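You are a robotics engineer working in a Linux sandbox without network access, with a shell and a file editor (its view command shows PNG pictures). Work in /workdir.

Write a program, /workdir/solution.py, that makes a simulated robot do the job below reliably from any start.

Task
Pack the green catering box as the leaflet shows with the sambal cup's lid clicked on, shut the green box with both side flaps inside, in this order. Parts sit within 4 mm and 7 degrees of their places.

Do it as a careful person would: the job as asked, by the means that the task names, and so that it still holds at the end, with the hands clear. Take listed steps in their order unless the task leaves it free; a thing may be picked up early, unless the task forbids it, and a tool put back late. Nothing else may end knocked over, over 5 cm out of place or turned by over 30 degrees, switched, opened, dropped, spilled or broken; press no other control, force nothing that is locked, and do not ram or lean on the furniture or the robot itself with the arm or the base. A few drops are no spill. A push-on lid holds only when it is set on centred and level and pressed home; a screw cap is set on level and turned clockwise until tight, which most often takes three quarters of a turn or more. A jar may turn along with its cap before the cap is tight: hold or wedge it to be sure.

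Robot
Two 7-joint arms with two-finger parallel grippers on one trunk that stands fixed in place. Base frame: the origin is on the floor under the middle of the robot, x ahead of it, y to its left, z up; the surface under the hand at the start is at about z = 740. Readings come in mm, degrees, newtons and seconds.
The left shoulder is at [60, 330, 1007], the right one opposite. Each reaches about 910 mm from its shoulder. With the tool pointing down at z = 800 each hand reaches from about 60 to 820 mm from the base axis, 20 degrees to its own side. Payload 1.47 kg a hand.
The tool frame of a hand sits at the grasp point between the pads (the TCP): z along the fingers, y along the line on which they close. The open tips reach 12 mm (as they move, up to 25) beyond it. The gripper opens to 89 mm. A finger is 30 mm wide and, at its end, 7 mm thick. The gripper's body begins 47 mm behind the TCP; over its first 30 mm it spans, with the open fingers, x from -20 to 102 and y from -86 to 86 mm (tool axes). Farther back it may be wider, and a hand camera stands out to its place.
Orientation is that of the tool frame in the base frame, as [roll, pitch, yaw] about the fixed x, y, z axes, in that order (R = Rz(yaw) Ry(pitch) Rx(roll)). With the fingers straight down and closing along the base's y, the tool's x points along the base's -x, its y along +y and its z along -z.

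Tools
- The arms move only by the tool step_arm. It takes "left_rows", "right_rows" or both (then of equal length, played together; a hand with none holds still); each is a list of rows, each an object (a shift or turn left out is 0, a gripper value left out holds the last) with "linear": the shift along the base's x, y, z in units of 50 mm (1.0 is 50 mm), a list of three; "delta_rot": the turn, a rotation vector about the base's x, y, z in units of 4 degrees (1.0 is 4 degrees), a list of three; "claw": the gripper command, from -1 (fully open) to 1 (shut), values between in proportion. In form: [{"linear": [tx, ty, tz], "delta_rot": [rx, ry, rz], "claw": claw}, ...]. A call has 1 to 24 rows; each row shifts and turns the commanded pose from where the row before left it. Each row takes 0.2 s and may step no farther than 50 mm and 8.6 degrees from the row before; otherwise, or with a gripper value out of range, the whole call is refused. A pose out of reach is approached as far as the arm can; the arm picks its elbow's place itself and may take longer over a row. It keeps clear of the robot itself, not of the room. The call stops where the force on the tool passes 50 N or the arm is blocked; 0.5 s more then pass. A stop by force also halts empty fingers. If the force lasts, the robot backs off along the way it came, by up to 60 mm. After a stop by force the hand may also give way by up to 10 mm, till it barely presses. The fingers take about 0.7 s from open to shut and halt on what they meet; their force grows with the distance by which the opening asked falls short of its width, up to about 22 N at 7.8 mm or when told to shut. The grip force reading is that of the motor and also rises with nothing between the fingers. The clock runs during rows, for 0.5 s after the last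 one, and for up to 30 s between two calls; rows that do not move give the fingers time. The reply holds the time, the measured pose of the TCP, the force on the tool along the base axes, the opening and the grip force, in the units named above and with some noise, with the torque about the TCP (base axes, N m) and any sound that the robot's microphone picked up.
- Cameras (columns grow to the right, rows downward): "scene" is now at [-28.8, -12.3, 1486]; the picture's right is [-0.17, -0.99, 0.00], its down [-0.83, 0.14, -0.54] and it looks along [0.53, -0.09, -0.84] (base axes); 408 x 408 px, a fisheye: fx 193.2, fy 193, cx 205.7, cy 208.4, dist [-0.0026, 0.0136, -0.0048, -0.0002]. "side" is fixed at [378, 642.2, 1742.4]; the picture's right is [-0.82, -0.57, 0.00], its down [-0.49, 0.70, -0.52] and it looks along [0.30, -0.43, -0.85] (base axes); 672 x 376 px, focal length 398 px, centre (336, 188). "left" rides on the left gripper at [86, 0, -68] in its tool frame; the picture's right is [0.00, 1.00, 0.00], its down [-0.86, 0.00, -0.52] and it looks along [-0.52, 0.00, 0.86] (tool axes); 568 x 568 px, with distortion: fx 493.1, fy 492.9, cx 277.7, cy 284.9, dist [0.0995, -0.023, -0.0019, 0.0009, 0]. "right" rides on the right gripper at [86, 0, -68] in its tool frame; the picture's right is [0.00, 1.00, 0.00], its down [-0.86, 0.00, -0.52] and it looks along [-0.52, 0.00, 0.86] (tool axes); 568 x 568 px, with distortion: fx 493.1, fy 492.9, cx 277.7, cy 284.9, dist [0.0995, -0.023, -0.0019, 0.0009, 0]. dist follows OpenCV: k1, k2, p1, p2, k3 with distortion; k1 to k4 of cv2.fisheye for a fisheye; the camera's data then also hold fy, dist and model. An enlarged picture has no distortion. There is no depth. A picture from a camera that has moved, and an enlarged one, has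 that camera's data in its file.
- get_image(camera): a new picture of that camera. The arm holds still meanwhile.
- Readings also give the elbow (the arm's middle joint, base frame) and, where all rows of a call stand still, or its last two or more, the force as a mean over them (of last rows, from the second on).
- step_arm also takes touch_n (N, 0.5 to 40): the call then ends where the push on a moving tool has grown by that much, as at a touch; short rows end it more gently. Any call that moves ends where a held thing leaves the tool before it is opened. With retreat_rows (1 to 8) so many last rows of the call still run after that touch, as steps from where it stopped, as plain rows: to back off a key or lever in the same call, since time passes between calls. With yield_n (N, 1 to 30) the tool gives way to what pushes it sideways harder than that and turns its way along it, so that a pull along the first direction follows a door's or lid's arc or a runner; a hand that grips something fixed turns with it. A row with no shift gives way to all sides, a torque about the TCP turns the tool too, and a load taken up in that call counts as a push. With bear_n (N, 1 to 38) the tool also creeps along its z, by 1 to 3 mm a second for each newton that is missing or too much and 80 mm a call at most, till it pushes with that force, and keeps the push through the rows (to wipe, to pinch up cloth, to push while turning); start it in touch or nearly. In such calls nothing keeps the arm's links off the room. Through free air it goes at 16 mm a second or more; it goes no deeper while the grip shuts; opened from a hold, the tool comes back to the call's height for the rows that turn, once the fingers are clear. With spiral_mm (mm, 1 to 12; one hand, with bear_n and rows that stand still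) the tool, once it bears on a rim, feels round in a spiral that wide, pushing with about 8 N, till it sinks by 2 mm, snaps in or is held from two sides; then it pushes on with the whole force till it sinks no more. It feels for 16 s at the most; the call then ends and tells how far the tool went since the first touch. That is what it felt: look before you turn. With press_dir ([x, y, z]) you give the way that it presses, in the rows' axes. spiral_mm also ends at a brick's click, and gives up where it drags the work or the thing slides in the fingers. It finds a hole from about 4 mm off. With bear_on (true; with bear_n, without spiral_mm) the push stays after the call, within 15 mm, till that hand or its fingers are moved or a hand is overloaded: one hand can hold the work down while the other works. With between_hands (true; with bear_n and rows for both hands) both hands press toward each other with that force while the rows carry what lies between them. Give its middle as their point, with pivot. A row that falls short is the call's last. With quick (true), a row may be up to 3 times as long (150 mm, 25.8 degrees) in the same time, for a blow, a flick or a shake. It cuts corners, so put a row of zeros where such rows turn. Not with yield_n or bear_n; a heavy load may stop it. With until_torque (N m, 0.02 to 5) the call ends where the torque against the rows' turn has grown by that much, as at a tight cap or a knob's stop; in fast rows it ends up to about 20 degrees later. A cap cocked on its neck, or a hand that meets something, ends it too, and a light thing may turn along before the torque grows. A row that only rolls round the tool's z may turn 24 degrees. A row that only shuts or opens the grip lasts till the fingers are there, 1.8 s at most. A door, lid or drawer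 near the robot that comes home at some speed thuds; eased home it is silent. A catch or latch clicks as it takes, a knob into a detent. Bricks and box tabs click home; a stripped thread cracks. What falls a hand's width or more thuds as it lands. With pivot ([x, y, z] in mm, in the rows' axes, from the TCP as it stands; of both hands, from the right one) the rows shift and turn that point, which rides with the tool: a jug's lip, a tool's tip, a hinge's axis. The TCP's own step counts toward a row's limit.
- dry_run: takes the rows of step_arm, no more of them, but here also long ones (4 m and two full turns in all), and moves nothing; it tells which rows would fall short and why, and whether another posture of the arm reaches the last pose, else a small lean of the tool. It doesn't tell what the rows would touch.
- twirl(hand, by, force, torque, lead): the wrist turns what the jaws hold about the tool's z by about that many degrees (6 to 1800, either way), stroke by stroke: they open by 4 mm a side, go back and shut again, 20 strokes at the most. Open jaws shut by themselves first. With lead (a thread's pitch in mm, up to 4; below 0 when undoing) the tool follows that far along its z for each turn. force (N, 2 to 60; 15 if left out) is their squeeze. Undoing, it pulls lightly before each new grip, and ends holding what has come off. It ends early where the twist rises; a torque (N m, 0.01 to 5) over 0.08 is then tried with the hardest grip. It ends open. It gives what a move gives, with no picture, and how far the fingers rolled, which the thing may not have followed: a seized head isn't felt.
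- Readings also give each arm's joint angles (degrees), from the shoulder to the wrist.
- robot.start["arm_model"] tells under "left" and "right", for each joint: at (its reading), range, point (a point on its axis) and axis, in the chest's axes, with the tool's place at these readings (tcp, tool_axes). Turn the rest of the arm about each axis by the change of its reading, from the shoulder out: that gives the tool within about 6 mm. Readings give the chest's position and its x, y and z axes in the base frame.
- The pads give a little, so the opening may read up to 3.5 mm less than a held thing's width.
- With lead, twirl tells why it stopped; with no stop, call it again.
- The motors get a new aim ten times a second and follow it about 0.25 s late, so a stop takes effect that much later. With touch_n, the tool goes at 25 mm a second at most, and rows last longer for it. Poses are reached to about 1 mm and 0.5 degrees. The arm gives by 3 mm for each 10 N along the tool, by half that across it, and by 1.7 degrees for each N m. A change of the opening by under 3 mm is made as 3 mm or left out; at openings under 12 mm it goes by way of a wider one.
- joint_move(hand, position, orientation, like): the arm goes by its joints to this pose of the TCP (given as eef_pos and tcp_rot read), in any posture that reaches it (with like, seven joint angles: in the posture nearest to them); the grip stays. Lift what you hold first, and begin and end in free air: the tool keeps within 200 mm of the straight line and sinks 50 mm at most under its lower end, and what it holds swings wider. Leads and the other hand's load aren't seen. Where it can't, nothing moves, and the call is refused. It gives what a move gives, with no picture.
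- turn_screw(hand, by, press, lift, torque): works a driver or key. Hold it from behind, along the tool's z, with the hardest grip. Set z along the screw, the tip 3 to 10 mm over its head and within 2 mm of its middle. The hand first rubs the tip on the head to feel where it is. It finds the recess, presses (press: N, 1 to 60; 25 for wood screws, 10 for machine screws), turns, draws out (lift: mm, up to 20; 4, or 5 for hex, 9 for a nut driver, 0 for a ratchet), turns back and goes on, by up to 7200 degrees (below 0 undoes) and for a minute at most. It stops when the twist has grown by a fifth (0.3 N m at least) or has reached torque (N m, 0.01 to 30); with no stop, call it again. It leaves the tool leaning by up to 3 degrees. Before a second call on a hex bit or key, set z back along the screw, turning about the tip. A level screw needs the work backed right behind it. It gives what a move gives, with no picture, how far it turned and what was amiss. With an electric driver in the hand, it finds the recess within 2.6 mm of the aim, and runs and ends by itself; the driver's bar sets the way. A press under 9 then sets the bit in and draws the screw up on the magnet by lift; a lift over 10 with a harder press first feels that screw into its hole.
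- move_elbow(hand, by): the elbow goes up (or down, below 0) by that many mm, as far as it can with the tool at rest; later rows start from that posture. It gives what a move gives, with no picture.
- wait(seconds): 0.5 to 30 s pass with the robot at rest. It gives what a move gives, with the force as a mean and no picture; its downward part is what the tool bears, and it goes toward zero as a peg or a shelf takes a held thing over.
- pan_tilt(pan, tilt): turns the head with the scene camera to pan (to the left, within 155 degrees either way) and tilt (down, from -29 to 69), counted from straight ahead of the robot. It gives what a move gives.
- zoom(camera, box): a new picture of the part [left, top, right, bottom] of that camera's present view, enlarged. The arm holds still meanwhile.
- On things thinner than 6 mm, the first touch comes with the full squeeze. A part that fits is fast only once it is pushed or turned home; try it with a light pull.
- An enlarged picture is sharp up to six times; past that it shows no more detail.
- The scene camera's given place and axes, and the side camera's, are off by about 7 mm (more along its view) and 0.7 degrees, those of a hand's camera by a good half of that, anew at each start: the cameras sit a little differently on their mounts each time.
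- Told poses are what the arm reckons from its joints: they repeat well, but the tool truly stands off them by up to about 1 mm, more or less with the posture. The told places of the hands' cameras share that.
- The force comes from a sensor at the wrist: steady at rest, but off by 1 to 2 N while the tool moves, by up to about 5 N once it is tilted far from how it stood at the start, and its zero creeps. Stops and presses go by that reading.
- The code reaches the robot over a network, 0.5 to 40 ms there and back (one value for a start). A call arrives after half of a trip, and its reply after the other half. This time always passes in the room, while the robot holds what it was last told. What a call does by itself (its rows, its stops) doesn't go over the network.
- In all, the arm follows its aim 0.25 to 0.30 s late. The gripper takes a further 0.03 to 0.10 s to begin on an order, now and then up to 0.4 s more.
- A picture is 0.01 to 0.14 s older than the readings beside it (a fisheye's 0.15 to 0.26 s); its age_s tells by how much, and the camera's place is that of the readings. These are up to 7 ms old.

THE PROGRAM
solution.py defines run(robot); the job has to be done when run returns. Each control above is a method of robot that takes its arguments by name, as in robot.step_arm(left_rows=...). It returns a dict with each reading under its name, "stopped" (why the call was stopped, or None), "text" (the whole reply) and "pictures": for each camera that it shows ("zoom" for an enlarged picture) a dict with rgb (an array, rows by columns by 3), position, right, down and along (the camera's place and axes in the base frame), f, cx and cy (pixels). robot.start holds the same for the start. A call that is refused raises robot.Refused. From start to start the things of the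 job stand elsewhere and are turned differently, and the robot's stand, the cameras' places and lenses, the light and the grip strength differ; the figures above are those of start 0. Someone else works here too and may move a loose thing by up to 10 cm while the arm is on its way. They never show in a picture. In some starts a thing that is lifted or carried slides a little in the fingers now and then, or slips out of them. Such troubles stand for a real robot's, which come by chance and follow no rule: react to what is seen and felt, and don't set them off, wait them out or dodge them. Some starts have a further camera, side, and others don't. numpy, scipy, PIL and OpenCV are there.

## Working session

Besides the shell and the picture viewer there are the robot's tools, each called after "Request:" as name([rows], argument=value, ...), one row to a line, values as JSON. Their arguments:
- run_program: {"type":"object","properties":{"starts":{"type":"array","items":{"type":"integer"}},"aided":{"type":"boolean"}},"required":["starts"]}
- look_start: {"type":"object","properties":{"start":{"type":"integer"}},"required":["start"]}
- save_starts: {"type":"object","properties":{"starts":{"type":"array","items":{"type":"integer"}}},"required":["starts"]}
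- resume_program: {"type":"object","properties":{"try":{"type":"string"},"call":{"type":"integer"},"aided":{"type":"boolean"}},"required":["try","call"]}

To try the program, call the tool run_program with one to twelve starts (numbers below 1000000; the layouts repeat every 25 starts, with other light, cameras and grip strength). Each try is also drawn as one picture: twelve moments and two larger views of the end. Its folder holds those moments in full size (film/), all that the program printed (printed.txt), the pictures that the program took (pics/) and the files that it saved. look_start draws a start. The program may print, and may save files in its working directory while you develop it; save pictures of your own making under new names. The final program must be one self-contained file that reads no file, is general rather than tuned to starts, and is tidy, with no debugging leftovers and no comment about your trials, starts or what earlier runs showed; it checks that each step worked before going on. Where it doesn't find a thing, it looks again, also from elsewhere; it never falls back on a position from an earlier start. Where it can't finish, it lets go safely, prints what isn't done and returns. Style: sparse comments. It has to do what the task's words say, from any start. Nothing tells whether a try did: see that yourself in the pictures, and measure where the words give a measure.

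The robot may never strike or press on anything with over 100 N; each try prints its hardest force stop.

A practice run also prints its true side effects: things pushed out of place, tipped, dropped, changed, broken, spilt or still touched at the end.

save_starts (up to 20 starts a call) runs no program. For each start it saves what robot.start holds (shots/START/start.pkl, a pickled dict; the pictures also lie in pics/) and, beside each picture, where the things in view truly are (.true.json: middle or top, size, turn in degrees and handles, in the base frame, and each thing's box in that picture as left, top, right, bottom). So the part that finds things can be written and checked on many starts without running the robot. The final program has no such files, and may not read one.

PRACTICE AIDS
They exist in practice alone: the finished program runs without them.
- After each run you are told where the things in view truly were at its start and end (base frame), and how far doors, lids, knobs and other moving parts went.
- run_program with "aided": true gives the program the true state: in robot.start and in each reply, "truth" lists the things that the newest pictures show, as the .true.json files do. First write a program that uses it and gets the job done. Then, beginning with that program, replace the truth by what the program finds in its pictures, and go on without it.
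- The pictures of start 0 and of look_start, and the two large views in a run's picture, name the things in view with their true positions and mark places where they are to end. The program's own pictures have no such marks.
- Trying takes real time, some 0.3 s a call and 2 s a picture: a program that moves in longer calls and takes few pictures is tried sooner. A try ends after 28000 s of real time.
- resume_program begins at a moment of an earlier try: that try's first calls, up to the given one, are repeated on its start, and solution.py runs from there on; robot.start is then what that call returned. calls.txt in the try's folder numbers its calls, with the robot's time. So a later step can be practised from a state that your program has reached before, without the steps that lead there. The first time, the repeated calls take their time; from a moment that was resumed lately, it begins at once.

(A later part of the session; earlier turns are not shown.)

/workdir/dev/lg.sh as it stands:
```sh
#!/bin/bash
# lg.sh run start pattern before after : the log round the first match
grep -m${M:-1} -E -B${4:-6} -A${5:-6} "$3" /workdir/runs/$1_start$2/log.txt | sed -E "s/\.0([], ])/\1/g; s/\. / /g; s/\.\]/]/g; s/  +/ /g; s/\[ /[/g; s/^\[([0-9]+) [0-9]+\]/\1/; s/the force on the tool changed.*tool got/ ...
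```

Request:
run_program(starts=[52,38,42,43,54,55,64,41], aided=true)

```text
start 52: the program ran to its end; ended at 1267 s after 833 calls; force stops 0; side effects: none; picture: runs/053_start52/film.png
truly, at the start (base frame, mm): green catering box middle [413.0, 93.0, 769.0], turned 41.0 degrees; divided liner middle [543.0, 384.0, 753.0], turned -62.0 degrees; paper rice parcel middle [736.0, 353.0, 764.0], turned -91.0 degrees; baby cucumber middle [648.0, -221.0, 756.0], turned -17.0 degrees; fried drumstick middle [735.0, 243.0, 760.0], turned -83.0 degrees; sambal cup middle [537.0, -82.0, 755.0], turned 150.0 degrees; fried tofu middle [640.0, -285.0, 758.0], turned -102.0 degrees; fried tempeh middle [633.0, -348.0, 760.0], turned -93.0 degrees; sambal cup lid middle [636.0, 93.0, 745.0], turned -65.0 degrees; lid side flap middle [451.0, 237.0, 856.0], turned to -0.0 degrees (shut 101.0, open 0.0); box lid middle [357.0, 158.0, 865.0], turned to -8.1 degrees (shut 97.0, open 0.0); lid side flap middle [265.0, 77.0, 856.0], turned to -0.0 degrees (shut 101.0, open 0.0); shallow steel dish middle [640.0, -285.0, 746.0], turned -97.0 degrees; shallow steel dish middle [735.0, 288.0, 746.0], turned -91.0 degrees
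truly, at the end (base frame, mm): green catering box middle [374.0, -21.0, 769.0], turned -97.0 degrees; divided liner middle [374.0, -16.0, 754.0], turned -97.0 degrees; paper rice parcel middle [395.0, 41.0, 763.0], turned 84.0 degrees; baby cucumber middle [338.0, 46.0, 756.0], turned 84.0 degrees; fried drumstick middle [404.0, -46.0, 760.0], turned -97.0 degrees; sambal cup middle [348.0, -10.0, 758.0], turned -102.0 degrees; fried tofu middle [345.0, -53.0, 758.0], turned -95.0 degrees; fried tempeh middle [341.0, -83.0, 759.0], turned -97.0 degrees; sambal cup lid middle [348.0, -10.0, 772.0], turned -131.0 degrees; lid side flap middle [409.0, -148.0, 855.0], turned to -0.0 degrees (shut 101.0, open 0.0); lid side flap middle [428.0, 95.0, 852.0], turned to 26.9 degrees (shut 101.0, open 0.0); box lid middle [420.0, -26.0, 863.0], turned to 25.5 degrees (shut 97.0, open 0.0)
truly, parts that move: lid side flap turns from 101 (shut) to 0 (open) degrees: -0 at the start, -0 to -0 on the way, -0 at the end; box lid turns from 97 (shut) to 0 (open) degrees: -8.1 at the start, -10.8 to 25.5 on the way, 25.5 at the end; lid side flap turns from 101 (shut) to 0 (open) degrees: -0 at the start, -0 to -0 on the way, -0 at the end; lid side flap turns from 101 (shut) to 0 (open) degrees: -0 at the start, -0 to -0 on the way, -0 at the end; lid side flap turns from 101 (shut) to 0 (open) degrees: -0 at the start, -0 to -0 on the way, -0 at the end; lid side flap turns from 101 (shut) to 0 (open) degrees: -0 at the start, -0 to -0 on the way, -0 at the end; lid side flap turns from 101 (shut) to 0 (open) degrees: -0 at the start, -0 to -0 on the way, -0 at the end; lid side flap turns from 101 (shut) to 0 (open) degrees: -0 at the start, -0 to -0 on the way, -0 at the end
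Trying again: the cap is not where it was
Trying again: the tofu slipped out of the fingers
Trying again: the box is not where it was
Trying again: the box is not where it was
Trying again: the box is not where it was
Trying again: the flaps are not both inside
Trying again: the flaps are not both inside
Trying again: the flaps are not both inside
Trying again: the flaps are not both inside
Giving up: the flaps are not both inside. Not done: shut the box.
t=1267 cpu=197 line[-5.  -0.6 -0.5]0 drum[-9.7 -0.7 -0.5]0 rice[-8.3 -4.4 -1.5]1 cup[-8.1 -2.6 -1.5] cap[-8.1 -2.6 -0.5] tofu[-7.1  0.1 -1. ]2 temp[-7.2 -0.2 -1.5]0 cucu[-6.5 -3.1 -1. ]1

start 38: the program ran to its end; ended at 859 s after 679 calls; force stops 0; side effects: none; picture: runs/053_start38/film.png
truly, at the start (base frame, mm): green catering box middle [449.0, 11.0, 769.0], turned -10.0 degrees; divided liner middle [460.0, 241.0, 753.0], turned -102.0 degrees; paper rice parcel middle [690.0, 282.0, 764.0], turned -103.0 degrees; baby cucumber middle [608.0, -199.0, 756.0], turned 18.0 degrees; fried drumstick middle [666.0, 175.0, 760.0], turned -95.0 degrees; sambal cup middle [463.0, -155.0, 755.0], turned -16.0 degrees; fried tofu middle [638.0, -257.0, 758.0], turned -67.0 degrees; fried tempeh middle [667.0, -313.0, 760.0], turned -58.0 degrees; sambal cup lid middle [833.0, -93.0, 745.0], turned 7.0 degrees; lid side flap middle [342.0, 115.0, 856.0], turned to -0.0 degrees (shut 101.0, open 0.0); box lid middle [463.0, 96.0, 865.0], turned to -8.1 degrees (shut 97.0, open 0.0); lid side flap middle [584.0, 74.0, 856.0], turned to -0.0 degrees (shut 101.0, open 0.0); shallow steel dish middle [638.0, -257.0, 746.0], turned -62.0 degrees
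truly, at the end (base frame, mm): green catering box middle [432.0, 35.0, 769.0], turned -75.0 degrees; divided liner middle [431.0, 33.0, 754.0], turned -75.0 degrees; paper rice parcel middle [434.0, 91.0, 763.0], turned 105.0 degrees; baby cucumber middle [377.0, 77.0, 756.0], turned 105.0 degrees; fried drumstick middle [473.0, 13.0, 760.0], turned -74.0 degrees; fried tofu middle [419.0, -14.0, 758.0], turned -73.0 degrees; fried tempeh middle [425.0, -43.0, 759.0], turned -75.0 degrees; sambal cup lid middle [407.0, 28.0, 772.0], turned 80.0 degrees; lid side flap middle [414.0, 133.0, 775.0], turned to 96.9 degrees (shut 101.0, open 0.0)
truly, parts that move: lid side flap turns from 101 (shut) to 0 (open) degrees: -0 at the start, -0 to -0 on the way, -0 at the end; box lid turns from 97 (shut) to 0 (open) degrees: -8.1 at the start, -11.1 to 98 on the way, 98 at the end; lid side flap turns from 101 (shut) to 0 (open) degrees: -0 at the start, -0 to -0 on the way, -0 at the end; lid side flap turns from 101 (shut) to 0 (open) degrees: -0 at the start, -0 to -0 on the way, -0 at the end; lid side flap turns from 101 (shut) to 0 (open) degrees: -0 at the start, -0 to -0 on the way, -0 at the end; lid side flap turns from 101 (shut) to 0 (open) degrees: -0 at the start, -0 to -0 on the way, -0 at the end; lid side flap turns from 101 (shut) to 0 (open) degrees: -0 at the start, -0 to -0 on the way, -0 at the end; lid side flap turns from 101 (shut) to 0 (open) degrees: -0 at the start, -0 to -0 on the way, -0 at the end
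The box is packed and shut.
t=860 cpu=54 line[ 1.7 -1.5 -0.5]0 drum[ 1.   0.4 -0.5]1 rice[ 2.2 -1.3 -1.5]0 cup[-0.1 -1.5 -1.5] cap[-0.1 -1.5 -0.5] tofu[ 1.6 -0.2 -1. ]2 temp[ 0.7 -1.9 -1.5]0 cucu[ 0.8 -1.5 -1. ]0

start 42: the program ran to its end; ended at 925 s after 703 calls; force stops 0; side effects: none; picture: runs/053_start42/film.png
truly, at the start (base frame, mm): green catering box middle [392.0, -38.0, 769.0], turned 171.0 degrees; divided liner middle [424.0, 204.0, 753.0], turned -125.0 degrees; paper rice parcel middle [705.0, 269.0, 764.0], turned -103.0 degrees; baby cucumber middle [707.0, -245.0, 756.0], turned 28.0 degrees; fried drumstick middle [681.0, 162.0, 760.0], turned -95.0 degrees; sambal cup middle [654.0, -86.0, 755.0], turned -58.0 degrees; fried tofu middle [747.0, -296.0, 758.0], turned -57.0 degrees; fried tempeh middle [785.0, -345.0, 760.0], turned -48.0 degrees; sambal cup lid middle [506.0, -320.0, 745.0], turned -144.0 degrees; box lid middle [378.0, -123.0, 865.0], turned to -8.1 degrees (shut 97.0, open 0.0); lid side flap middle [257.0, -101.0, 856.0], turned to -0.0 degrees (shut 101.0, open 0.0); lid side flap middle [500.0, -141.0, 856.0], turned to -0.0 degrees (shut 101.0, open 0.0); shallow steel dish middle [690.0, 206.0, 746.0], turned -103.0 degrees
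truly, at the end (base frame, mm): green catering box middle [426.0, -66.0, 769.0], turned -103.0 degrees; divided liner middle [428.0, -66.0, 754.0], turned -104.0 degrees; paper rice parcel middle [457.0, -18.0, 763.0], turned 77.0 degrees; baby cucumber middle [400.0, -4.0, 756.0], turned 76.0 degrees; fried drumstick middle [453.0, -104.0, 760.0], turned -102.0 degrees; sambal cup middle [403.0, -62.0, 758.0], turned 24.0 degrees; fried tofu middle [394.0, -101.0, 758.0], turned -102.0 degrees; fried tempeh middle [386.0, -131.0, 759.0], turned -103.0 degrees; sambal cup lid middle [403.0, -62.0, 772.0], turned -158.0 degrees; lid side flap middle [413.0, -165.0, 775.0], turned to 96.9 degrees (shut 101.0, open 0.0); box lid middle [426.0, -66.0, 795.0], turned to 98.0 degrees (shut 97.0, open 0.0)
truly, parts that move: box lid turns from 97 (shut) to 0 (open) degrees: -8.1 at the start, -11.8 to 98 on the way, 98 at the end; lid side flap turns from 101 (shut) to 0 (open) degrees: -0 at the start, -0 to -0 on the way, -0 at the end; lid side flap turns from 101 (shut) to 0 (open) degrees: -0 at the start, -0 to -0 on the way, -0 at the end; lid side flap turns from 101 (shut) to 0 (open) degrees: -0 at the start, -0 to 96.9 on the way, 96.9 at the end; lid side flap turns from 101 (shut) to 0 (open) degrees: -0 at the start, -0 to -0 on the way, -0 at the end; lid side flap turns from 101 (shut) to 0 (open) degrees: -0 at the start, -0 to -0 on the way, -0 at the end; lid side flap turns from 101 (shut) to 0 (open) degrees: -0 at the start, -0 to -0 on the way, -0 at the end; lid side flap turns from 101 (shut) to 0 (open) degrees: -0 at the start, -0 to -0 on the way, -0 at the end
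The box is packed and shut.
t=925 cpu=71 line[-0.4  1.9 -0.5]-1 drum[ 0.1  1.4 -0.5]1 rice[ 2.1  1.7 -1.5]0 cup[ 0.9  1.2 -1.5] cap[ 0.9  1.2 -0.5] tofu[-1.1  1.7 -1. ]1 temp[-0.5  0.6 -1.5]0 cucu[ 1.   1.5 -1. ]-1

start 43: the program ran to its end; ended at 2312 s after 1249 calls; force stops 0; side effects: none; picture: runs/053_start43/film.png
truly, at the start (base frame, mm): green catering box middle [492.0, -158.0, 769.0], turned -38.0 degrees; divided liner middle [755.0, -47.0, 753.0], turned 169.0 degrees; paper rice parcel middle [652.0, 316.0, 764.0], turned -79.0 degrees; baby cucumber middle [830.0, -215.0, 756.0], turned -18.0 degrees; fried drumstick middle [673.0, 208.0, 760.0], turned -71.0 degrees; sambal cup middle [583.0, -383.0, 755.0], turned 115.0 degrees; fried tofu middle [821.0, -280.0, 758.0], turned -103.0 degrees; fried tempeh middle [813.0, -342.0, 760.0], turned -94.0 degrees; sambal cup lid middle [455.0, -324.0, 745.0], turned -120.0 degrees; lid side flap middle [448.0, -15.0, 856.0], turned to -0.0 degrees (shut 101.0, open 0.0); box lid middle [546.0, -90.0, 865.0], turned to -8.1 degrees (shut 97.0, open 0.0); lid side flap middle [640.0, -168.0, 856.0], turned to -0.0 degrees (shut 101.0, open 0.0); shallow steel dish middle [664.0, 252.0, 746.0], turned -79.0 degrees
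truly, at the end (base frame, mm): green catering box middle [434.0, 2.0, 769.0], turned -90.0 degrees; divided liner middle [432.0, 1.0, 754.0], turned -90.0 degrees; paper rice parcel middle [450.0, 57.0, 763.0], turned 91.0 degrees; baby cucumber middle [830.0, -215.0, 756.0], turned -18.0 degrees; fried drumstick middle [467.0, -30.0, 760.0], turned -91.0 degrees; sambal cup middle [399.0, -5.0, 758.0], turned -105.0 degrees; fried tofu middle [821.0, -280.0, 758.0], turned -103.0 degrees; fried tempeh middle [813.0, -342.0, 760.0], turned -94.0 degrees; sambal cup lid middle [399.0, -5.0, 772.0], turned -118.0 degrees; lid side flap middle [521.0, 124.0, 855.0], turned to -0.1 degrees (shut 101.0, open 0.0); lid side flap middle [521.0, -121.0, 855.0], turned to -0.1 degrees (shut 101.0, open 0.0); box lid middle [524.0, 1.0, 864.0], turned to -10.6 degrees (shut 97.0, open 0.0)
truly, parts that move: lid side flap turns from 101 (shut) to 0 (open) degrees: -0 at the start, -0 to -0 on the way, -0 at the end; box lid turns from 97 (shut) to 0 (open) degrees: -8.1 at the start, -10.6 to -8.1 on the way, -10.6 at the end; lid side flap turns from 101 (shut) to 0 (open) degrees: -0 at the start, -0 to -0 on the way, -0 at the end; lid side flap turns from 101 (shut) to 0 (open) degrees: -0 at the start, -0 to -0 on the way, -0 at the end; lid side flap turns from 101 (shut) to 0 (open) degrees: -0 at the start, -0 to -0 on the way, -0 at the end; lid side flap turns from 101 (shut) to 0 (open) degrees: -0 at the start, -0 to -0 on the way, -0 at the end; lid side flap turns from 101 (shut) to 0 (open) degrees: -0 at the start, -0 to -0 on the way, -0 at the end; lid side flap turns from 101 (shut) to 0 (open) degrees: -0 at the start, -0 to -0 on the way, -0 at the end
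Trying again: the cap is not where it was
Trying again: the cap does not go over the rim
Trying again: the cup is not in its place
Trying again: the cup is not where it was
Trying again: the cup was not found
Trying again: the cup was not found
   like=joints.tolist())['stopped']
                         ^^^^^^^^^^^^^^^^^^^^^
  File "solution.py", line 2015, in call
    if _time.time()-BEGAN>WALL[0]: raise RuntimeError('wall time is up')
                                   ^^^^^^^^^^^^^^^^^^^^^^^^^^^^^^^^^^^^^
RuntimeError: wall time is up

t=2312 cpu=483 line[ 1.  -2.  -0.5]0 drum[ 1.1 -0.5 -0.5]-1 rice[ 0.8 -1.7 -1.5]1 cup[  6.6 -10.5  -1.5] cap[  6.6 -10.5  -0.5] tofu[239.6 412.   -1. ]-13 temp[271.2 404.   -0.5]-4 cucu[272.6 436.8  -1. ]72

start 54: the program ran to its end; ended at 881 s after 661 calls; force stops 0; side effects: none; picture: runs/053_start54/film.png
truly, at the start (base frame, mm): green catering box middle [490.0, -71.0, 769.0], turned -44.0 degrees; divided liner middle [809.0, -7.0, 753.0], turned 105.0 degrees; paper rice parcel middle [576.0, 343.0, 764.0], turned -66.0 degrees; baby cucumber middle [775.0, -210.0, 756.0], turned -15.0 degrees; fried drumstick middle [620.0, 242.0, 760.0], turned -58.0 degrees; sambal cup middle [660.0, 23.0, 755.0], turned -137.0 degrees; fried tofu middle [770.0, -274.0, 758.0], turned -100.0 degrees; fried tempeh middle [764.0, -337.0, 760.0], turned -91.0 degrees; sambal cup lid middle [648.0, -335.0, 745.0], turned -144.0 degrees; lid side flap middle [461.0, 76.0, 856.0], turned to -0.0 degrees (shut 101.0, open 0.0); box lid middle [550.0, -9.0, 865.0], turned to -8.1 degrees (shut 97.0, open 0.0); lid side flap middle [637.0, -96.0, 856.0], turned to -0.0 degrees (shut 101.0, open 0.0); shallow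 steel dish middle [602.0, 283.0, 746.0], turned -66.0 degrees
truly, at the end (base frame, mm): green catering box middle [401.0, 0.0, 769.0], turned -90.0 degrees; divided liner middle [399.0, -1.0, 754.0], turned -90.0 degrees; paper rice parcel middle [417.0, 55.0, 763.0], turned 91.0 degrees; baby cucumber middle [359.0, 54.0, 756.0], turned 88.0 degrees; fried drumstick middle [434.0, -31.0, 760.0], turned -88.0 degrees; sambal cup middle [374.0, -1.0, 758.0], turned 133.0 degrees; fried tofu middle [375.0, -43.0, 758.0], turned -89.0 degrees; fried tempeh middle [374.0, -74.0, 759.0], turned -90.0 degrees; sambal cup lid middle [374.0, -1.0, 772.0], turned -115.0 degrees; lid side flap middle [409.0, -99.0, 775.0], turned to 96.9 degrees (shut 101.0, open 0.0); lid side flap middle [410.0, 98.0, 775.0], turned to 96.9 degrees (shut 101.0, open 0.0)
truly, parts that move: lid side flap turns from 101 (shut) to 0 (open) degrees: -0 at the start, -0 to -0 on the way, -0 at the end; box lid turns from 97 (shut) to 0 (open) degrees: -8.1 at the start, -11.5 to 98 on the way, 98 at the end; lid side flap turns from 101 (shut) to 0 (open) degrees: -0 at the start, -0 to -0 on the way, -0 at the end; lid side flap turns from 101 (shut) to 0 (open) degrees: -0 at the start, -0 to -0 on the way, -0 at the end; lid side flap turns from 101 (shut) to 0 (open) degrees: -0 at the start, -0 to -0 on the way, -0 at the end; lid side flap turns from 101 (shut) to 0 (open) degrees: -0 at the start, -0 to -0 on the way, -0 at the end; lid side flap turns from 101 (shut) to 0 (open) degrees: -0 at the start, -0 to -0 on the way, -0 at the end; lid side flap turns from 101 (shut) to 0 (open) degrees: -0 at the start, -0 to -0 on the way, -0 at the end
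The box is packed and shut.
t=881 cpu=59 line[ 1.  -2.  -0.5]0 drum[ 0.1 -0.5 -0.5]2 rice[ 0.8 -1.7 -1.5]1 cup[ 0.6 -2.5 -1.5] cap[ 0.6 -2.5 -0.5] tofu[ 0.6 -1.  -1. ]1 temp[ 1.2 -2.  -1.5]-0 cucu[ 1.6 -1.2 -1. ]-2

start 55: the program ran to its end; ended at 1056 s after 797 calls; force stops 0; side effects: none; picture: runs/053_start55/film.png
truly, at the start (base frame, mm): green catering box middle [720.0, 20.0, 769.0], turned 70.0 degrees; divided liner middle [444.0, 131.0, 753.0], turned -143.0 degrees; paper rice parcel middle [728.0, 373.0, 764.0], turned -89.0 degrees; baby cucumber middle [706.0, -190.0, 756.0], turned -10.0 degrees; fried drumstick middle [731.0, 263.0, 760.0], turned -81.0 degrees; sambal cup middle [645.0, -469.0, 755.0], turned -64.0 degrees; fried tofu middle [706.0, -255.0, 758.0], turned -95.0 degrees; fried tempeh middle [706.0, -318.0, 760.0], turned -86.0 degrees; sambal cup lid middle [470.0, -226.0, 745.0], turned -62.0 degrees; lid side flap middle [683.0, 164.0, 856.0], turned to -0.0 degrees (shut 101.0, open 0.0); box lid middle [639.0, 49.0, 865.0], turned to -8.1 degrees (shut 97.0, open 0.0); lid side flap middle [599.0, -67.0, 856.0], turned to -0.0 degrees (shut 101.0, open 0.0); shallow steel dish middle [730.0, 308.0, 746.0], turned -89.0 degrees
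truly, at the end (base frame, mm): green catering box middle [464.0, 3.0, 769.0], turned -90.0 degrees; divided liner middle [465.0, 3.0, 754.0], turned -89.0 degrees; paper rice parcel middle [480.0, 59.0, 763.0], turned 91.0 degrees; baby cucumber middle [422.0, 58.0, 756.0], turned 90.0 degrees; fried drumstick middle [497.0, -28.0, 760.0], turned -89.0 degrees; sambal cup middle [439.0, 4.0, 758.0], turned -85.0 degrees; fried tofu middle [440.0, -39.0, 758.0], turned -89.0 degrees; fried tempeh middle [439.0, -70.0, 759.0], turned 91.0 degrees; sambal cup lid middle [439.0, 4.0, 772.0], turned -26.0 degrees; lid side flap middle [472.0, 102.0, 775.0], turned to 96.9 degrees (shut 101.0, open 0.0); lid side flap middle [473.0, -96.0, 775.0], turned to 96.9 degrees (shut 101.0, open 0.0)
truly, parts that move: lid side flap turns from 101 (shut) to 0 (open) degrees: -0 at the start, -0 to -0 on the way, -0 at the end; box lid turns from 97 (shut) to 0 (open) degrees: -8.1 at the start, -12.1 to 98 on the way, 98 at the end; lid side flap turns from 101 (shut) to 0 (open) degrees: -0 at the start, -0 to -0 on the way, -0 at the end; lid side flap turns from 101 (shut) to 0 (open) degrees: -0 at the start, -0 to -0 on the way, -0 at the end; lid side flap turns from 101 (shut) to 0 (open) degrees: -0 at the start, -0 to -0 on the way, -0 at the end; lid side flap turns from 101 (shut) to 0 (open) degrees: -0 at the start, -0 to -0 on the way, -0 at the end; lid side flap turns from 101 (shut) to 0 (open) degrees: -0 at the start, -0 to -0 on the way, -0 at the end; lid side flap turns from 101 (shut) to 0 (open) degrees: -0 at the start, -0 to -0 on the way, -0 at the end
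Trying again: the liner slipped out of the fingers
Trying again: stopped in row 5 (right hand): the force on the tool changed by as much as was asked; the commanded pose now lies on the row's line, as far along as the tool got
Trying again: the cup slipped out of the fingers
Trying again: the cucumber slipped out of the fingers
The box is packed and shut.
t=1056 cpu=68 line[ 0.   1.  -0.5]1 drum[ 0.1 -0.5 -0.5]1 rice[-0.2 -1.7 -1.5]1 cup[-1.4 -0.5 -1.5] cap[-1.4 -0.5 -0.5] tofu[-0.4  1.  -1. ]1 temp[ 0.2  0.  -1.5]1 cucu[ 0.6 -1.2 -1. ]0

start 64: the program ran to its end; ended at 799 s after 600 calls; force stops 0; side effects: none; picture: runs/053_start64/film.png
truly, at the start (base frame, mm): green catering box middle [585.0, -90.0, 769.0], turned 122.0 degrees; divided liner middle [439.0, 261.0, 753.0], turned -87.0 degrees; paper rice parcel middle [707.0, 258.0, 764.0], turned -92.0 degrees; baby cucumber middle [870.0, -221.0, 756.0], turned -42.0 degrees; fried drumstick middle [703.0, 148.0, 760.0], turned -84.0 degrees; sambal cup middle [606.0, -360.0, 755.0], turned 69.0 degrees; fried tofu middle [835.0, -276.0, 758.0], turned -127.0 degrees; fried tempeh middle [802.0, -330.0, 760.0], turned -118.0 degrees; sambal cup lid middle [431.0, -312.0, 745.0], turned 150.0 degrees; lid side flap middle [449.0, -30.0, 856.0], turned to -0.0 degrees (shut 101.0, open 0.0); box lid middle [512.0, -136.0, 865.0], turned to -8.1 degrees (shut 97.0, open 0.0); lid side flap middle [578.0, -239.0, 856.0], turned to -0.0 degrees (shut 101.0, open 0.0); shallow steel dish middle [705.0, 193.0, 746.0], turned -92.0 degrees
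truly, at the end (base frame, mm): green catering box middle [437.0, -33.0, 769.0], turned -90.0 degrees; divided liner middle [437.0, -32.0, 754.0], turned -90.0 degrees; paper rice parcel middle [454.0, 24.0, 763.0], turned 91.0 degrees; baby cucumber middle [396.0, 22.0, 756.0], turned 90.0 degrees; fried drumstick middle [471.0, -63.0, 760.0], turned -88.0 degrees; sambal cup middle [412.0, -34.0, 758.0], turned -163.0 degrees; fried tofu middle [413.0, -75.0, 758.0], turned 91.0 degrees; fried tempeh middle [414.0, -106.0, 759.0], turned -88.0 degrees; sambal cup lid middle [412.0, -34.0, 772.0], turned -150.0 degrees; lid side flap middle [446.0, -131.0, 775.0], turned to 96.9 degrees (shut 101.0, open 0.0)
truly, parts that move: lid side flap turns from 101 (shut) to 0 (open) degrees: -0 at the start, -0 to -0 on the way, -0 at the end; box lid turns from 97 (shut) to 0 (open) degrees: -8.1 at the start, -11.4 to 98 on the way, 98 at the end; lid side flap turns from 101 (shut) to 0 (open) degrees: -0 at the start, -0 to -0 on the way, -0 at the end; lid side flap turns from 101 (shut) to 0 (open) degrees: -0 at the start, -0 to -0 on the way, -0 at the end; lid side flap turns from 101 (shut) to 0 (open) degrees: -0 at the start, -0 to -0 on the way, -0 at the end; lid side flap turns from 101 (shut) to 0 (open) degrees: -0 at the start, -0 to -0 on the way, -0 at the end; lid side flap turns from 101 (shut) to 0 (open) degrees: -0 at the start, -0 to -0 on the way, -0 at the end; lid side flap turns from 101 (shut) to 0 (open) degrees: -0 at the start, -0 to -0 on the way, -0 at the end
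The box is packed and shut.
t=800 cpu=52 line[-1.   0.  -0.5]0 drum[-0.9  0.5 -0.5]2 rice[-1.2 -0.7 -1.5]1 cup[ 0.6 -0.5 -1.5] cap[ 0.6 -0.5 -0.5] tofu[-0.4  1.  -1. ]1 temp[ 0.2  2.  -1.5]2 cucu[ 0.6 -0.2 -1. ]0

start 41: the program ran to its end; ended at 1527 s after 1141 calls; force stops 0; side effects: none; picture: runs/053_start41/film.png
truly, at the start (base frame, mm): green catering box middle [647.0, 53.0, 769.0], turned 124.0 degrees; divided liner middle [393.0, 182.0, 753.0], turned 58.0 degrees; paper rice parcel middle [710.0, 406.0, 764.0], turned -107.0 degrees; baby cucumber middle [706.0, -140.0, 756.0], turned -10.0 degrees; fried drumstick middle [678.0, 300.0, 760.0], turned -99.0 degrees; sambal cup middle [647.0, -406.0, 755.0], turned 141.0 degrees; fried tofu middle [706.0, -205.0, 758.0], turned -95.0 degrees; fried tempeh middle [706.0, -268.0, 760.0], turned -86.0 degrees; sambal cup lid middle [566.0, -226.0, 745.0], turned -168.0 degrees; lid side flap middle [508.0, 107.0, 856.0], turned to -0.0 degrees (shut 101.0, open 0.0); box lid middle [575.0, 4.0, 865.0], turned to -8.1 degrees (shut 97.0, open 0.0); lid side flap middle [645.0, -96.0, 856.0], turned to -0.0 degrees (shut 101.0, open 0.0); shallow steel dish middle [706.0, -205.0, 746.0], turned -90.0 degrees; shallow steel dish middle [691.0, 344.0, 746.0], turned -107.0 degrees
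truly, at the end (base frame, mm): green catering box middle [497.0, 1.0, 769.0], turned -104.0 degrees; divided liner middle [496.0, 0.0, 754.0], turned -105.0 degrees; paper rice parcel middle [527.0, 50.0, 763.0], turned 75.0 degrees; baby cucumber middle [471.0, 66.0, 756.0], turned 76.0 degrees; fried drumstick middle [521.0, -37.0, 760.0], turned -103.0 degrees; sambal cup middle [472.0, 7.0, 758.0], turned 171.0 degrees; fried tofu middle [462.0, -34.0, 758.0], turned -105.0 degrees; fried tempeh middle [453.0, -63.0, 759.0], turned -105.0 degrees; sambal cup lid middle [472.0, 7.0, 772.0], turned -119.0 degrees; lid side flap middle [534.0, -135.0, 858.0], turned to -0.1 degrees (shut 101.0, open 0.0); lid side flap middle [594.0, 103.0, 858.0], turned to -0.1 degrees (shut 101.0, open 0.0); box lid middle [564.0, -16.0, 867.0], turned to 6.9 degrees (shut 97.0, open 0.0)
truly, parts that move: lid side flap turns from 101 (shut) to 0 (open) degrees: -0 at the start, -0 to -0 on the way, -0 at the end; box lid turns from 97 (shut) to 0 (open) degrees: -8.1 at the start, -12.4 to 6.9 on the way, 6.9 at the end; lid side flap turns from 101 (shut) to 0 (open) degrees: -0 at the start, -0 to -0 on the way, -0 at the end; lid side flap turns from 101 (shut) to 0 (open) degrees: -0 at the start, -0 to -0 on the way, -0 at the end; lid side flap turns from 101 (shut) to 0 (open) degrees: -0 at the start, -0 to -0 on the way, -0 at the end; lid side flap turns from 101 (shut) to 0 (open) degrees: -0 at the start, -0 to -0 on the way, -0 at the end; lid side flap turns from 101 (shut) to 0 (open) degrees: -0 at the start, -0 to -0 on the way, -0 at the end; lid side flap turns from 101 (shut) to 0 (open) degrees: -0 at the start, -0 to -0 on the way, -0 at the end
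Trying again: the cap does not go over the rim
Trying again: the cup is not where it was
Trying again: the tofu slipped out of the fingers
Trying again: stopped in row 3 (right hand): the force on the tool changed by as much as was asked; the commanded pose now lies on the row's line, as far along as the tool got
Trying again: the left hand has no free way
Trying again: the right hand has no free way
Trying again: the right hand has no free way
Trying again: the right hand has no free way
Trying again: the right hand has no free way
Trying again: the right hand has no free way
Trying again: the right hand has no free way
Giving up: the right hand has no free way. Not done: shut the box.
t=1527 cpu=95 line[ 1.2 -0.7 -0.5]-1 drum[ 0.2 -1.  -0.5]1 rice[ 1.  -0.4 -1.5]-1 cup[-0.2 -1.2 -1.5] cap[-0.2 -1.2 -0.5] tofu[ 0.  -0.5 -1. ]-1 temp[-0.1 -2.2 -1.5]-1 cucu[-1.2 -0.2 -1. ]0
```

```bash
cd /workdir; M=1 W=170 dev/lg.sh 053 52 "^\[[0-9 ]+\] shut" 2 60
```

```text
604 ALL line[0 0 -0.5]-1 drum[0.5 0.1 -0.5]-1 rice[0.5 -0.7 -1.5]-1 cup[-1 -0.5 -1.5] cap[-1 -0.5 -0.5] tofu[0 0.7 -1 ]0 temp[0.7 -0.7 -1.5]-1 cucu[0.3 -0.2 -1 ]-1
604 RESULT cucu[0.3 -0.2 -1 ]-1 believed [1 0] l[-6,-18,0,102,13,96,86] r[33,-17,0,144,40,47,-92]
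604 shut
604 look_round_box
617 fit box [137, 138, 139, 140, 141, 142] 0.81 moved 0.5 err [0.2 -0.1 -0.5] 0.4 [107.3 0.2 0.7]
617 fit box [137, 138, 139, 140, 141, 142] 0.81 moved 0.5 err [0.2 -0.1 -0.5] 0.4 [107.3 0.2 0.7]
617 fit box [137, 138, 139, 140, 141, 142] 0.68 moved 0.6 err [0.2 -0.1 -0.5] 0.5 [114.2 3.7 4.3]
617 raise_lid
623 look_round_box
637 fit box [143, 144, 145, 146, 147, 148] 0.51 moved 0.1 err [0.3 -0.1 -0.5] 0.5 [104.3 6 6.2]
637 fit box [143, 144, 145, 146, 147, 148] 0.59 moved 0.1 err [0.3 -0.1 -0.5] 0.5 [118.5 12.2 12.3]
637 fit box [143, 144, 145, 146, 147, 148] 0.60 moved 0.1 err [0.3 -0.1 -0.5] 0.5 [126.5 17 17.5]
637 tuck_in
638 grip 34 33.6 0.1
641 fit box [149] 0.28 moved 2.8 err [0.9 2.6 -0.5] 0.3 [125.3 15.7 17.5]
641 unfork
642 TEXT step_arm left hand out of reach, approached as far as the arm can: row 3 (row 3: the arm is stretched; short by 15 mm and 0 degrees)
643 TROUBLE in tuck_in the box is not where it was
643 TROUBLE in shut the box is not where it was
643 hunt box
647 search box 2 0.59 err [0.4 -0.3 -0.5] 0.5
647 fit box [150, 151] 0.58 moved 0 err [0.3 -0.3 -0.5] 0.5 [125.2 16.8 17.7]
647 fit box [150, 151] 0.48 moved 0 err [0.4 -0.3 -0.5] 0.5 [103.9 15.8 9.4]
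647 fit box [150, 151] 0.54 moved 0 err [0.4 -0.3 -0.5] 0.5 [120.5 14.5 15.4]
647 fit box [150, 151] 0.59 moved 0 err [0.4 -0.3 -0.5] 0.5 [129.1 18.9 19.8]
647 fit box [150, 151] 0.58 moved 0.2 err [0.3 -0.3 -0.5] 0.5 [125.1 16.8 17.7]
647 fit box [150, 151] 0.48 moved 0.1 err [0.4 -0.3 -0.5] 0.5 [103.9 15.8 9.3]
647 fit box [150, 151] 0.54 moved 0.1 err [0.3 -0.3 -0.5] 0.5 [120.4 14.5 15.4]
647 fit box [150, 151] 0.59 moved 0.2 err [0.3 -0.3 -0.5] 0.5 [129.1 19 19.9]
649 search box 3 0.55 err [0.4 -0.2 -0.5] 0.4
649 fit box [150, 151, 152] 0.58 moved 0 err [0.4 -0.2 -0.5] 0.4 [125.9 17.4 17.8]
649 fit box [150, 151, 152] 0.51 moved 0 err [0.4 -0.2 -0.5] 0.5 [104 16.9 7.3]
649 fit box [150, 151, 152] 0.54 moved 0 err [0.4 -0.2 -0.5] 0.5 [120.2 14.8 14.8]
649 fit box [150, 151, 152] 0.58 moved 0 err [0.4 -0.2 -0.5] 0.5 [130.3 19.9 20.6]
649 fit box [150, 151, 152] 0.58 moved 0.2 err [0.4 -0.2 -0.5] 0.4 [126 17.4 17.9]
649 fit box [150, 151, 152] 0.51 moved 0.2 err [0.4 -0.2 -0.5] 0.5 [104 17 7.4]
649 fit box [150, 151, 152] 0.55 moved 0.2 err [0.4 -0.2 -0.5] 0.5 [120.2 14.7 14.8]
649 fit box [150, 151, 152] 0.58 moved 0.2 err [0.4 -0.2 -0.5] 0.5 [130.3 19.9 20.7]
653 search box 4 0.57 err [0.4 -0.2 -0.5] 0.4
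653 fit box [150, 151, 152, 153] 0.57 moved 0 err [0.4 -0.2 -0.5] 0.4 [126 17.3 17.9]
653 fit box [150, 151, 152, 153] 0.53 moved 0 err [0.4 -0.2 -0.5] 0.4 [104.1 13.9 7.2]
653 fit box [150, 151, 152, 153] 0.54 moved 0 err [0.4 -0.2 -0.5] 0.4 [119.5 14.5 14 ]
653 fit box [150, 151, 152, 153] 0.57 moved 0 err [0.4 -0.2 -0.5] 0.4 [130.5 20.3 21.2]
653 fit box [150, 151, 152, 153] 0.57 moved 0.2 err [0.4 -0.2 -0.5] 0.4 [126 17.3 17.9]
653 fit box [150, 151, 152, 153] 0.53 moved 0.2 err [0.4 -0.2 -0.5] 0.4 [104.1 13.8 7.2]
653 fit box [150, 151, 152, 153] 0.54 moved 0.2 err [0.4 -0.2 -0.5] 0.4 [119.3 14.5 13.9]
653 fit box [150, 151, 152, 153] 0.57 moved 0.2 err [0.4 -0.2 -0.5] 0.4 [130.6 20.3 21.2]
656 search box 5 0.53 err [0.4 -0.2 -0.5] 0.4
656 fit box [150, 151, 152, 153, 154] 0.51 moved 0 err [0.4 -0.2 -0.5] 0.4 [126.8 17.7 18.3]
656 fit box [150, 151, 152, 153, 154] 0.51 moved 0 err [0.4 -0.1 -0.5] 0.4 [103.7 15.7 7 ]
656 fit box [150, 151, 152, 153, 154] 0.53 moved 0 err [0.4 -0.2 -0.5] 0.4 [118.3 14 13.7]
656 fit box [150, 151, 152, 153, 154] 0.51 moved 0 err [0.4 -0.2 -0.5] 0.4 [131.2 20.3 20.5]
656 fit box [150, 151, 152, 153, 154] 0.51 moved 0.2 err [0.4 -0.2 -0.5] 0.4 [126.8 17.7 18.3]
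656 fit box [150, 151, 152, 153, 154] 0.51 moved 0.2 err [0.4 -0.1 -0.5] 0.4 [103.6 15.6 7 ]
656 fit box [150, 151, 152, 153, 154] 0.53 moved 0.2 err [0.4 -0.2 -0.5] 0.4 [118.3 14 13.6]
656 fit box [150, 151, 152, 153, 154] 0.51 moved 0.2 err [0.4 -0.2 -0.5] 0.4 [131.2 20.3 20.5]
659 search box 6 0.26 err [235.4 312.3 -0.5] -6.0
659 fit box [150, 151, 152, 153, 154, 155] 0.51 moved 0 err [235.4 312.2 -0.5] -6 [126.6 16.7 17.5]
659 fit box [150, 151, 152, 153, 154, 155] 0.50 moved 0 err [235.4 312.3 -0.5] -6 [105.1 16.5 17.5]
659 fit box [150, 151, 152, 153, 154, 155] 0.50 moved 0 err [235.4 312.2 -0.5] -6 [119.9 16.6 17.5]
```

View /workdir/runs/053_start52/film.png

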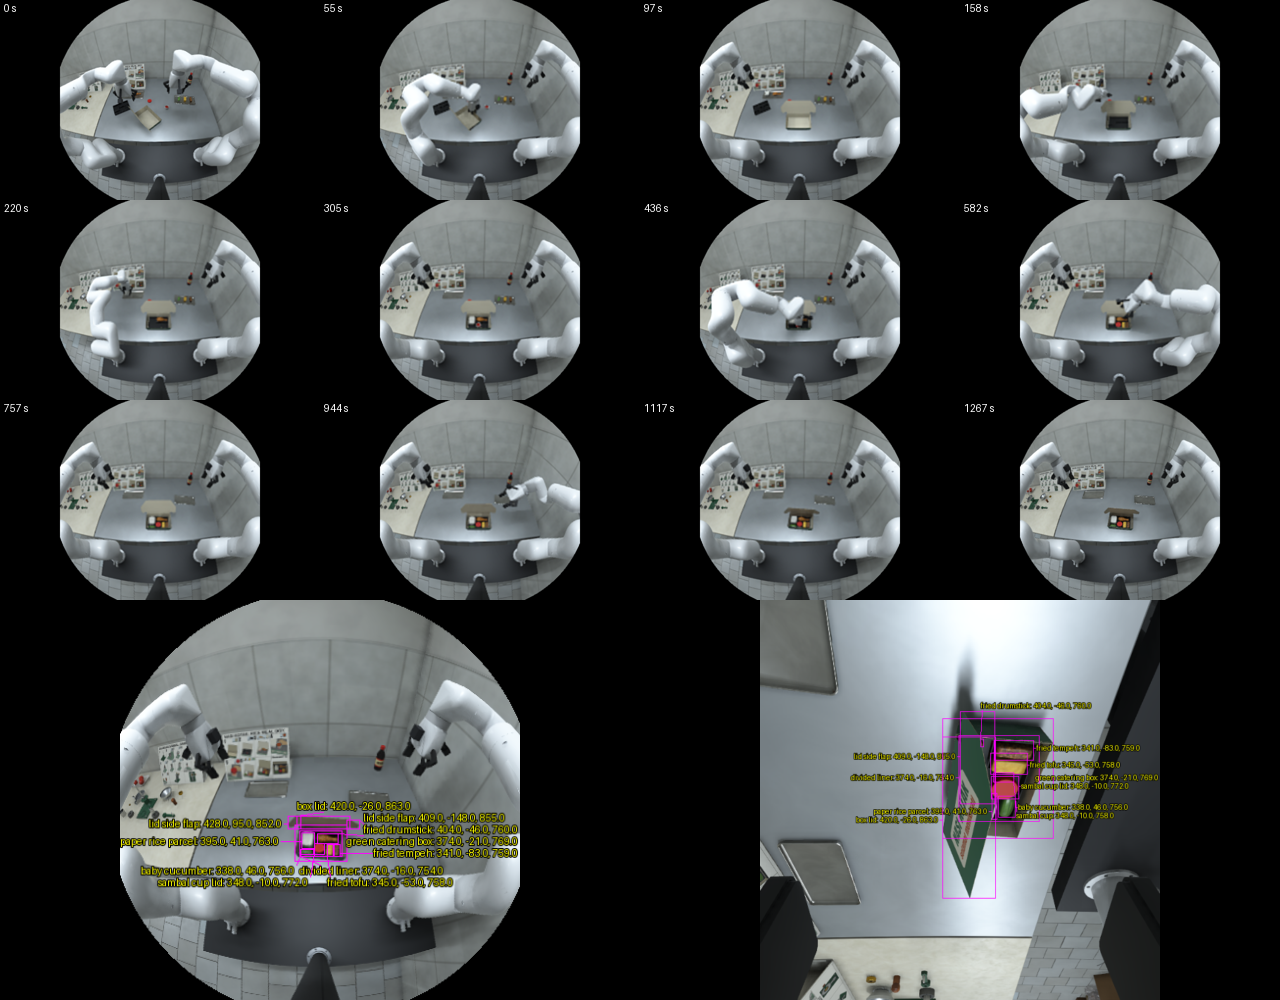

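```bash
cd /workdir && cat src/e_eyes.py
```

```text
# ---------------------------------------------------------------- finding the things

CELL = 3.0
GRID = np.stack(np.meshgrid(np.arange(255, 920, CELL), np.arange(-590, 600, CELL), indexing='ij'), -1)


def form(name, pose, hinges):
    return [apply(pose, part) for part in (box_form(*hinges) if name == 'box' else SAMBAL if name == 'cup' else FORMS[name])]


def plan_view(views, height, cover):
    """What each view shows of a level plane: the cells that it sees, and their colours."""
    points = np.c_[GRID.reshape(-1, 2), np.full(GRID.size // 2, height)]
    layers = []
    for view in views:
        pixels = view.project(points)
        cells = np.nonzero(view.framed(pixels))[0]
        cells = cells[~hidden(view.fingers() + cover, points[cells], view.camera[:3, 3])]
        if len(cells):
            layers.append((cells, view.colour(np.resize(pixels[cells], (len(cells) // 500 + 1, 500, 2))).reshape(-1, 3)[:len(cells)]))
    return layers


def candidates(name, half, layers, allowed, contents=()):
    """Where a thing's colours fill its footprint but not the ground round it: (score, x, y, yaw)."""
    like, seen, light = np.zeros((3, *GRID.shape[:2]), np.float32)
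    for cells, colours in layers:
        like.flat[cells] += np.max([likeness(tone, colours) for tone in (name, *contents)], 0)
        light.flat[cells] = np.minimum(colours[:, 1], np.where(seen.flat[cells], light.flat[cells], np.inf))
        seen.flat[cells] += 1
    like, seen = like / np.maximum(seen, 1), np.minimum(seen, 1)
    if name in PALE:  # the steel dishes have this hue too, but are not light from every side
        around = cv2.GaussianBlur(light, (0, 0), 30 / CELL) / (cv2.GaussianBlur(seen, (0, 0), 30 / CELL) + 1e-6)
        like *= np.clip((light / (around + 1e-6) - 1) / 0.12, 0, 1)
    span = CELL * np.arange(-(norm(half) + 25) // CELL, (norm(half) + 25) // CELL + 2)
    patch = np.stack(np.meshgrid(span, span, indexing='ij'), -1)

    def mean(mask):
        mask = (mask / mask.sum()).astype(np.float32)
        return cv2.filter2D(like, -1, mask, borderType=0) / np.maximum(cv2.filter2D(seen, -1, mask, borderType=0), 0.5)

    yaws = [0] if name in ROUND else np.arange(0, 180, 10)
    scores = []
    for yaw in yaws:
        beyond = norm(patch) - half[0] if name in ROUND else (np.abs(patch @ rz(yaw)[:2, :2]) - half).max(-1)
        scores.append(mean(beyond < -3) - mean((beyond > 5) & (beyond < 20)))
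    best, turn = np.max(scores, 0) * allowed, np.argmax(scores, 0)
    found = []
    while len(found) < 4 and best.max() > 0.1:
        cell = np.unravel_index(best.argmax(), best.shape)
        found.append((best[cell], *GRID[cell], yaws[turn[cell]]))
        best[norm(GRID - GRID[cell]) < max(25, 0.6 * half.min())] = 0
    return found


# How far a fit may stray from its guess, along and about three axes.
UPRIGHT = (30, 30, 0.01, 0.01, 0.01, 20)
ANY_LEVEL = (30, 30, 2, 0.01, 0.01, 20)
NEARBY = (3, 3, 0.01, 0.01, 0.01, 1)
ANY_WAY = (10, 10, 10, 18, 18, 12)
BETWEEN_PADS = (6, 0.5, 3, 0.3, 5, 0.5)
ALONG_PADS = (3, 0.5, 0.01, 0.01, 0.01, 0.01)

Fit = collections.namedtuple('Fit', 'agreement shown pose hinges')
NO_FIT = Fit(0.0, 0.0, None, None)


class Eyes:
    def __init__(self, rig, scene):
        self.rig, self.scene = rig, scene

    def snap(self, arm):
        return View(arm, self.rig.call('get_image', camera=arm.name)['pictures'][arm.name])

    def cover(self, name, view):
        load = carried(view.tool @ view.load.pose, view.load.shape) if view.load and view.load.name != name else []
        return view.fingers() + view.near + load + self.scene.blocks(name)

    def balance(self, views):
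        for arm in self.rig.arms:
            pixels = np.concatenate([v.raw[:350:4, ::4].reshape(-1, 3) for v in views if v.arm is arm]) + 1
            arm.grey = (np.median(pixels / pixels[:, 1:2], 0) * np.median(pixels[:, 1])).astype(np.float32)

    def calibrate(self, views, sightings):
        """Finds how the cameras sit on the hands, from the fingers and from things seen from several sides."""
        def camera(view, values):
            return nudged(view.tool @ view.arm.told_mount, values[3 - 3 * view.arm.side:])

        def pads(view):
            return lambda values: (camera(view, values), [apply(view.tool, part) for part in pad_form(view.width)])

        def placed(name, values):
            x, y, yaw = values[13 + 3 * list(sightings).index(name):][:3]
            return self.scene.at[name] @ shift(x, y) @ rz(yaw)

        def thing(view, name):
            return lambda values: (camera(view, values), form(name, placed(name, values), self.scene.hinges + (values[12], 0, 0)))

        terms = [(view, 'fingers', carried(view.tool, finger_blocks(view.width)[1::5]), pads(view)) for view in views]
        terms += [(view, name, self.cover(name, view), thing(view, name)) for name in sightings
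                  for view in sightings[name] if view.framed(view.project(self.scene.at[name][:3, 3]), -60)]
        start = np.zeros(13 + 3 * len(sightings))
        for arm in self.rig.arms:
            offset = inv(arm.told_mount) @ arm.mount
            start[3 - 3 * arm.side:][:6] = *offset[:3, 3], *turn_between(np.eye(4), offset)
        if sightings:
            values = adjust(terms, start, [4, 4, 6, 0.7, 0.7, 0.7] * 2 + [3] + [4, 4, 2] * len(sightings), (10, 5, 3, 3))[0]
        else:
            values = adjust(terms, start, [3, 3, 5, 0.3, 0.3, 0.3] * 2 + [1], (45, 30, 15, 6, 3, 3))[0]
        for arm in self.rig.arms:
            arm.mount = nudged(arm.told_mount, values[3 - 3 * arm.side:])
        self.scene.at.update({name: placed(name, values) for name in sightings})

    def terms(self, name, view, guess, hinges, motion):
        """The outlines that a view should show of a thing, when motion(values) has moved it from guess."""
        def model(parts):
            return lambda values: (view.camera, [apply(motion(values) @ guess, part) for part in parts])

        def box(values):
            return view.camera, form('box', motion(values) @ guess, hinges + values[6:])

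        cover = self.cover(name, view)
        if not view.framed(view.project(guess[:3, 3]), -250):
            return []
        if name == 'liner':
            boxed = 'box' in self.scene.at and apart(guess, self.scene.at['box']) < 30
            walls = wall_form(apply(inv(guess), view.camera[:3, 3]))
            return [(view, name, cover, model([FORMS[name][0][1::2]] if boxed else FORMS[name])),
                    (view, 'walls', cover + carried(guess, solid(name)[1:]), model(walls))]
        if name == 'cup':
            facing = unit(apply(inv(guess), view.camera[:3, 3]) - (0, 0, 15))[2]
            parts = [(name, SAMBAL, facing > 0.3), ('plastic', [BASE], facing < -0.3),
                     ('plastic', FORMS[name], facing < 0.3 or tilt_of(guess) > 40)]
            return [(view, tone, cover, model(part)) for tone, part, shown in parts if shown]
        return [(view, name, cover, box if name == 'box' else model(FORMS[name]))]

    def fit(self, name, views, guess, spread=UPRIGHT, reaches=(12, 5, 3, 3), axes=np.eye(4), riders=(), hinges=None):
        """The pose near guess that suits the views best. Riders move along with the thing and count with it."""
        frame, hinges = shift(*(middle(name, guess) - axes[:3, 3])) @ axes, self.scene.hinges if hinges is None else hinges

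        def motion(values):
            return nudged(frame, values) @ inv(frame)

        group = {name: guess, **{rider: self.scene.at[rider] for rider in riders}}
        terms = [term for view in views for thing, pose in group.items()
                 for term in self.terms(thing, view, pose, hinges, motion)]
        if name == 'box':
            spread, reaches = [*spread, 6, 5, 5], (24, *reaches)
        values, agreement, shown = adjust(terms, np.zeros(len(spread)), spread, reaches)
        return Fit(agreement, shown, motion(values) @ guess, hinges + values[6:] if name == 'box' else None)

    def fit_box(self, views, guess):
        """As fit, but the lid and the flaps may have turned a long way."""
        best = self.fit('box', views, guess)
        for hinge, angles in enumerate([(LID_AT_REST, 120, 135, HALF_SHUT, 0), (0, SPRUNG, FOLDED), (0, SPRUNG, FOLDED)]):
            folded = max(self.scene.hinges[1:]) > 20
            for angle in angles if folded else angles[:3] * (hinge == 0):
                if abs(angle - best.hinges[hinge]) > 5 and (best.agreement < 0.85 or hinge):
                    hinges = np.where(np.arange(3) == hinge, angle, best.hinges)
                    best = max(best, self.fit('box', views, guess, hinges=hinges), key=lambda fit: fit.agreement)
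        return best

    def search(self, name, views, rests=(np.eye(4),), floor=TABLE, allowed=True):
        """Where the views show a thing, lying in one of these ways; the plainest first."""
        fits, big = [NO_FIT], name in ('box', 'liner')
        for rest in rests:
            size = np.abs(rest[:3, :3]).round() @ SIZE[name]
            tone = 'plastic' if name == 'cup' and tilt_of(rest) > 40 else name
            layers = plan_view(views, floor + (55 if name == 'box' else min(20, size[2])), self.scene.blocks(name, *ORDER))
            for score, x, y, yaw in candidates(tone, size[:2] / 2, layers, allowed, self.scene.contents() * (name == 'box')):
                for turn in (0, 180) if big or name == 'drumstick' or tone != name else (-12, 12) if name == 'rice' else (0,):
                    guess = shift(x, y, floor) @ rz(yaw + turn) @ shift(*-middle(name, rest)[:2]) @ rest
                    guess = guess if big else laid(name, guess, floor + 4 * (name in FOODS))
                    fit = self.fit(name, views, guess, ANY_LEVEL if name in self.scene.at and not big else UPRIGHT,
                                   (40, 25, 12, 5, 3) if name == 'box' else (16, 8, 4, 3))
                    plain = min(1, score / (0.45 if big or name in self.scene.fallen else 0.7)) * min(1, fit.shown / 0.6)
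                    fits.append(fit._replace(agreement=fit.agreement * plain))
        return sorted(fits, key=lambda fit: -fit.agreement)

    def judge(self, name, views, pose):
        """How well a pose suits the views, each of which may be off by a little."""
        fits = [self.fit(name, [view], pose, (2, 2, 2, 0.01, 0.01, 0.5), (5, 3, 3)) for view in views]
        return sum(fit.agreement * fit.shown for fit in fits) / max(sum(fit.shown for fit in fits), 1.2)

    def locate(self, name, views, point):
        """How a thing near point lies, be it on its side or propped up on something."""
        rests, near = [np.eye(4)] + LYING.get(name, []) * (name != 'cap'), norm(GRID - point[:2]) < 45
        found = [fit for rest in rests for floor in (TABLE, TABLE + 22)
                 for fit in self.search(name, views, [rest], floor, near)[:2] if fit.pose is not None]
        fits, floors = [NO_FIT], self.scene.floors(name, point)
        for fit in found:
            for resting in (laid(name, fit.pose, floor) for floor in floors):
                if fit.pose[2, 3] < resting[2, 3] + 9:
                    pose = self.fit(name, views, resting).pose
                    fits.append(fit._replace(pose=pose, agreement=self.judge(name, views, pose) + 0.02 * (tilt_of(pose) < 1)))
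            spread = np.array(ANY_WAY) * (1, 1, 1, name != 'cucumber' or 1e-3, 1, 1)
            pose = self.fit(name, views, fit.pose, spread, (16, 10, 5, 3, 3), rz(yaw_of(fit.pose))).pose
            aloft = pose[2, 3] - laid(name, pose, max(floors))[2, 3]
            if aloft > 4 or aloft > -8 and norm(turn_between(fit.pose, pose)[:2]) > 10:
                fits.append(fit._replace(pose=pose, agreement=self.judge(name, views, pose) - 0.07))
        return max(fits, key=lambda fit: fit.agreement)

    def hollow_up(self, views, pose):
        """How plainly the views show the inside of the cap, were it to lie upside down."""
        found = []
        for view in views:
            rings = [apply(self.fit('cap', [view], pose, NEARBY).pose @ shift(z=10) @ ry(180), part) for part in HOLLOW]
            a, b, share, normals = view.outline(rings, 3, common=True)
            spots = np.vstack(rings)[a] + share * (np.vstack(rings)[b] - np.vstack(rings)[a])
            deep = (a >= len(rings[0])) & ~hidden(self.cover('cap', view), spots, view.camera[:3, 3])
            if deep.sum() > 10:
                found.append(np.median(view.edges('cap', view.project(spots[deep]), normals[deep], 2)[0].max(1)))
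        return found
```

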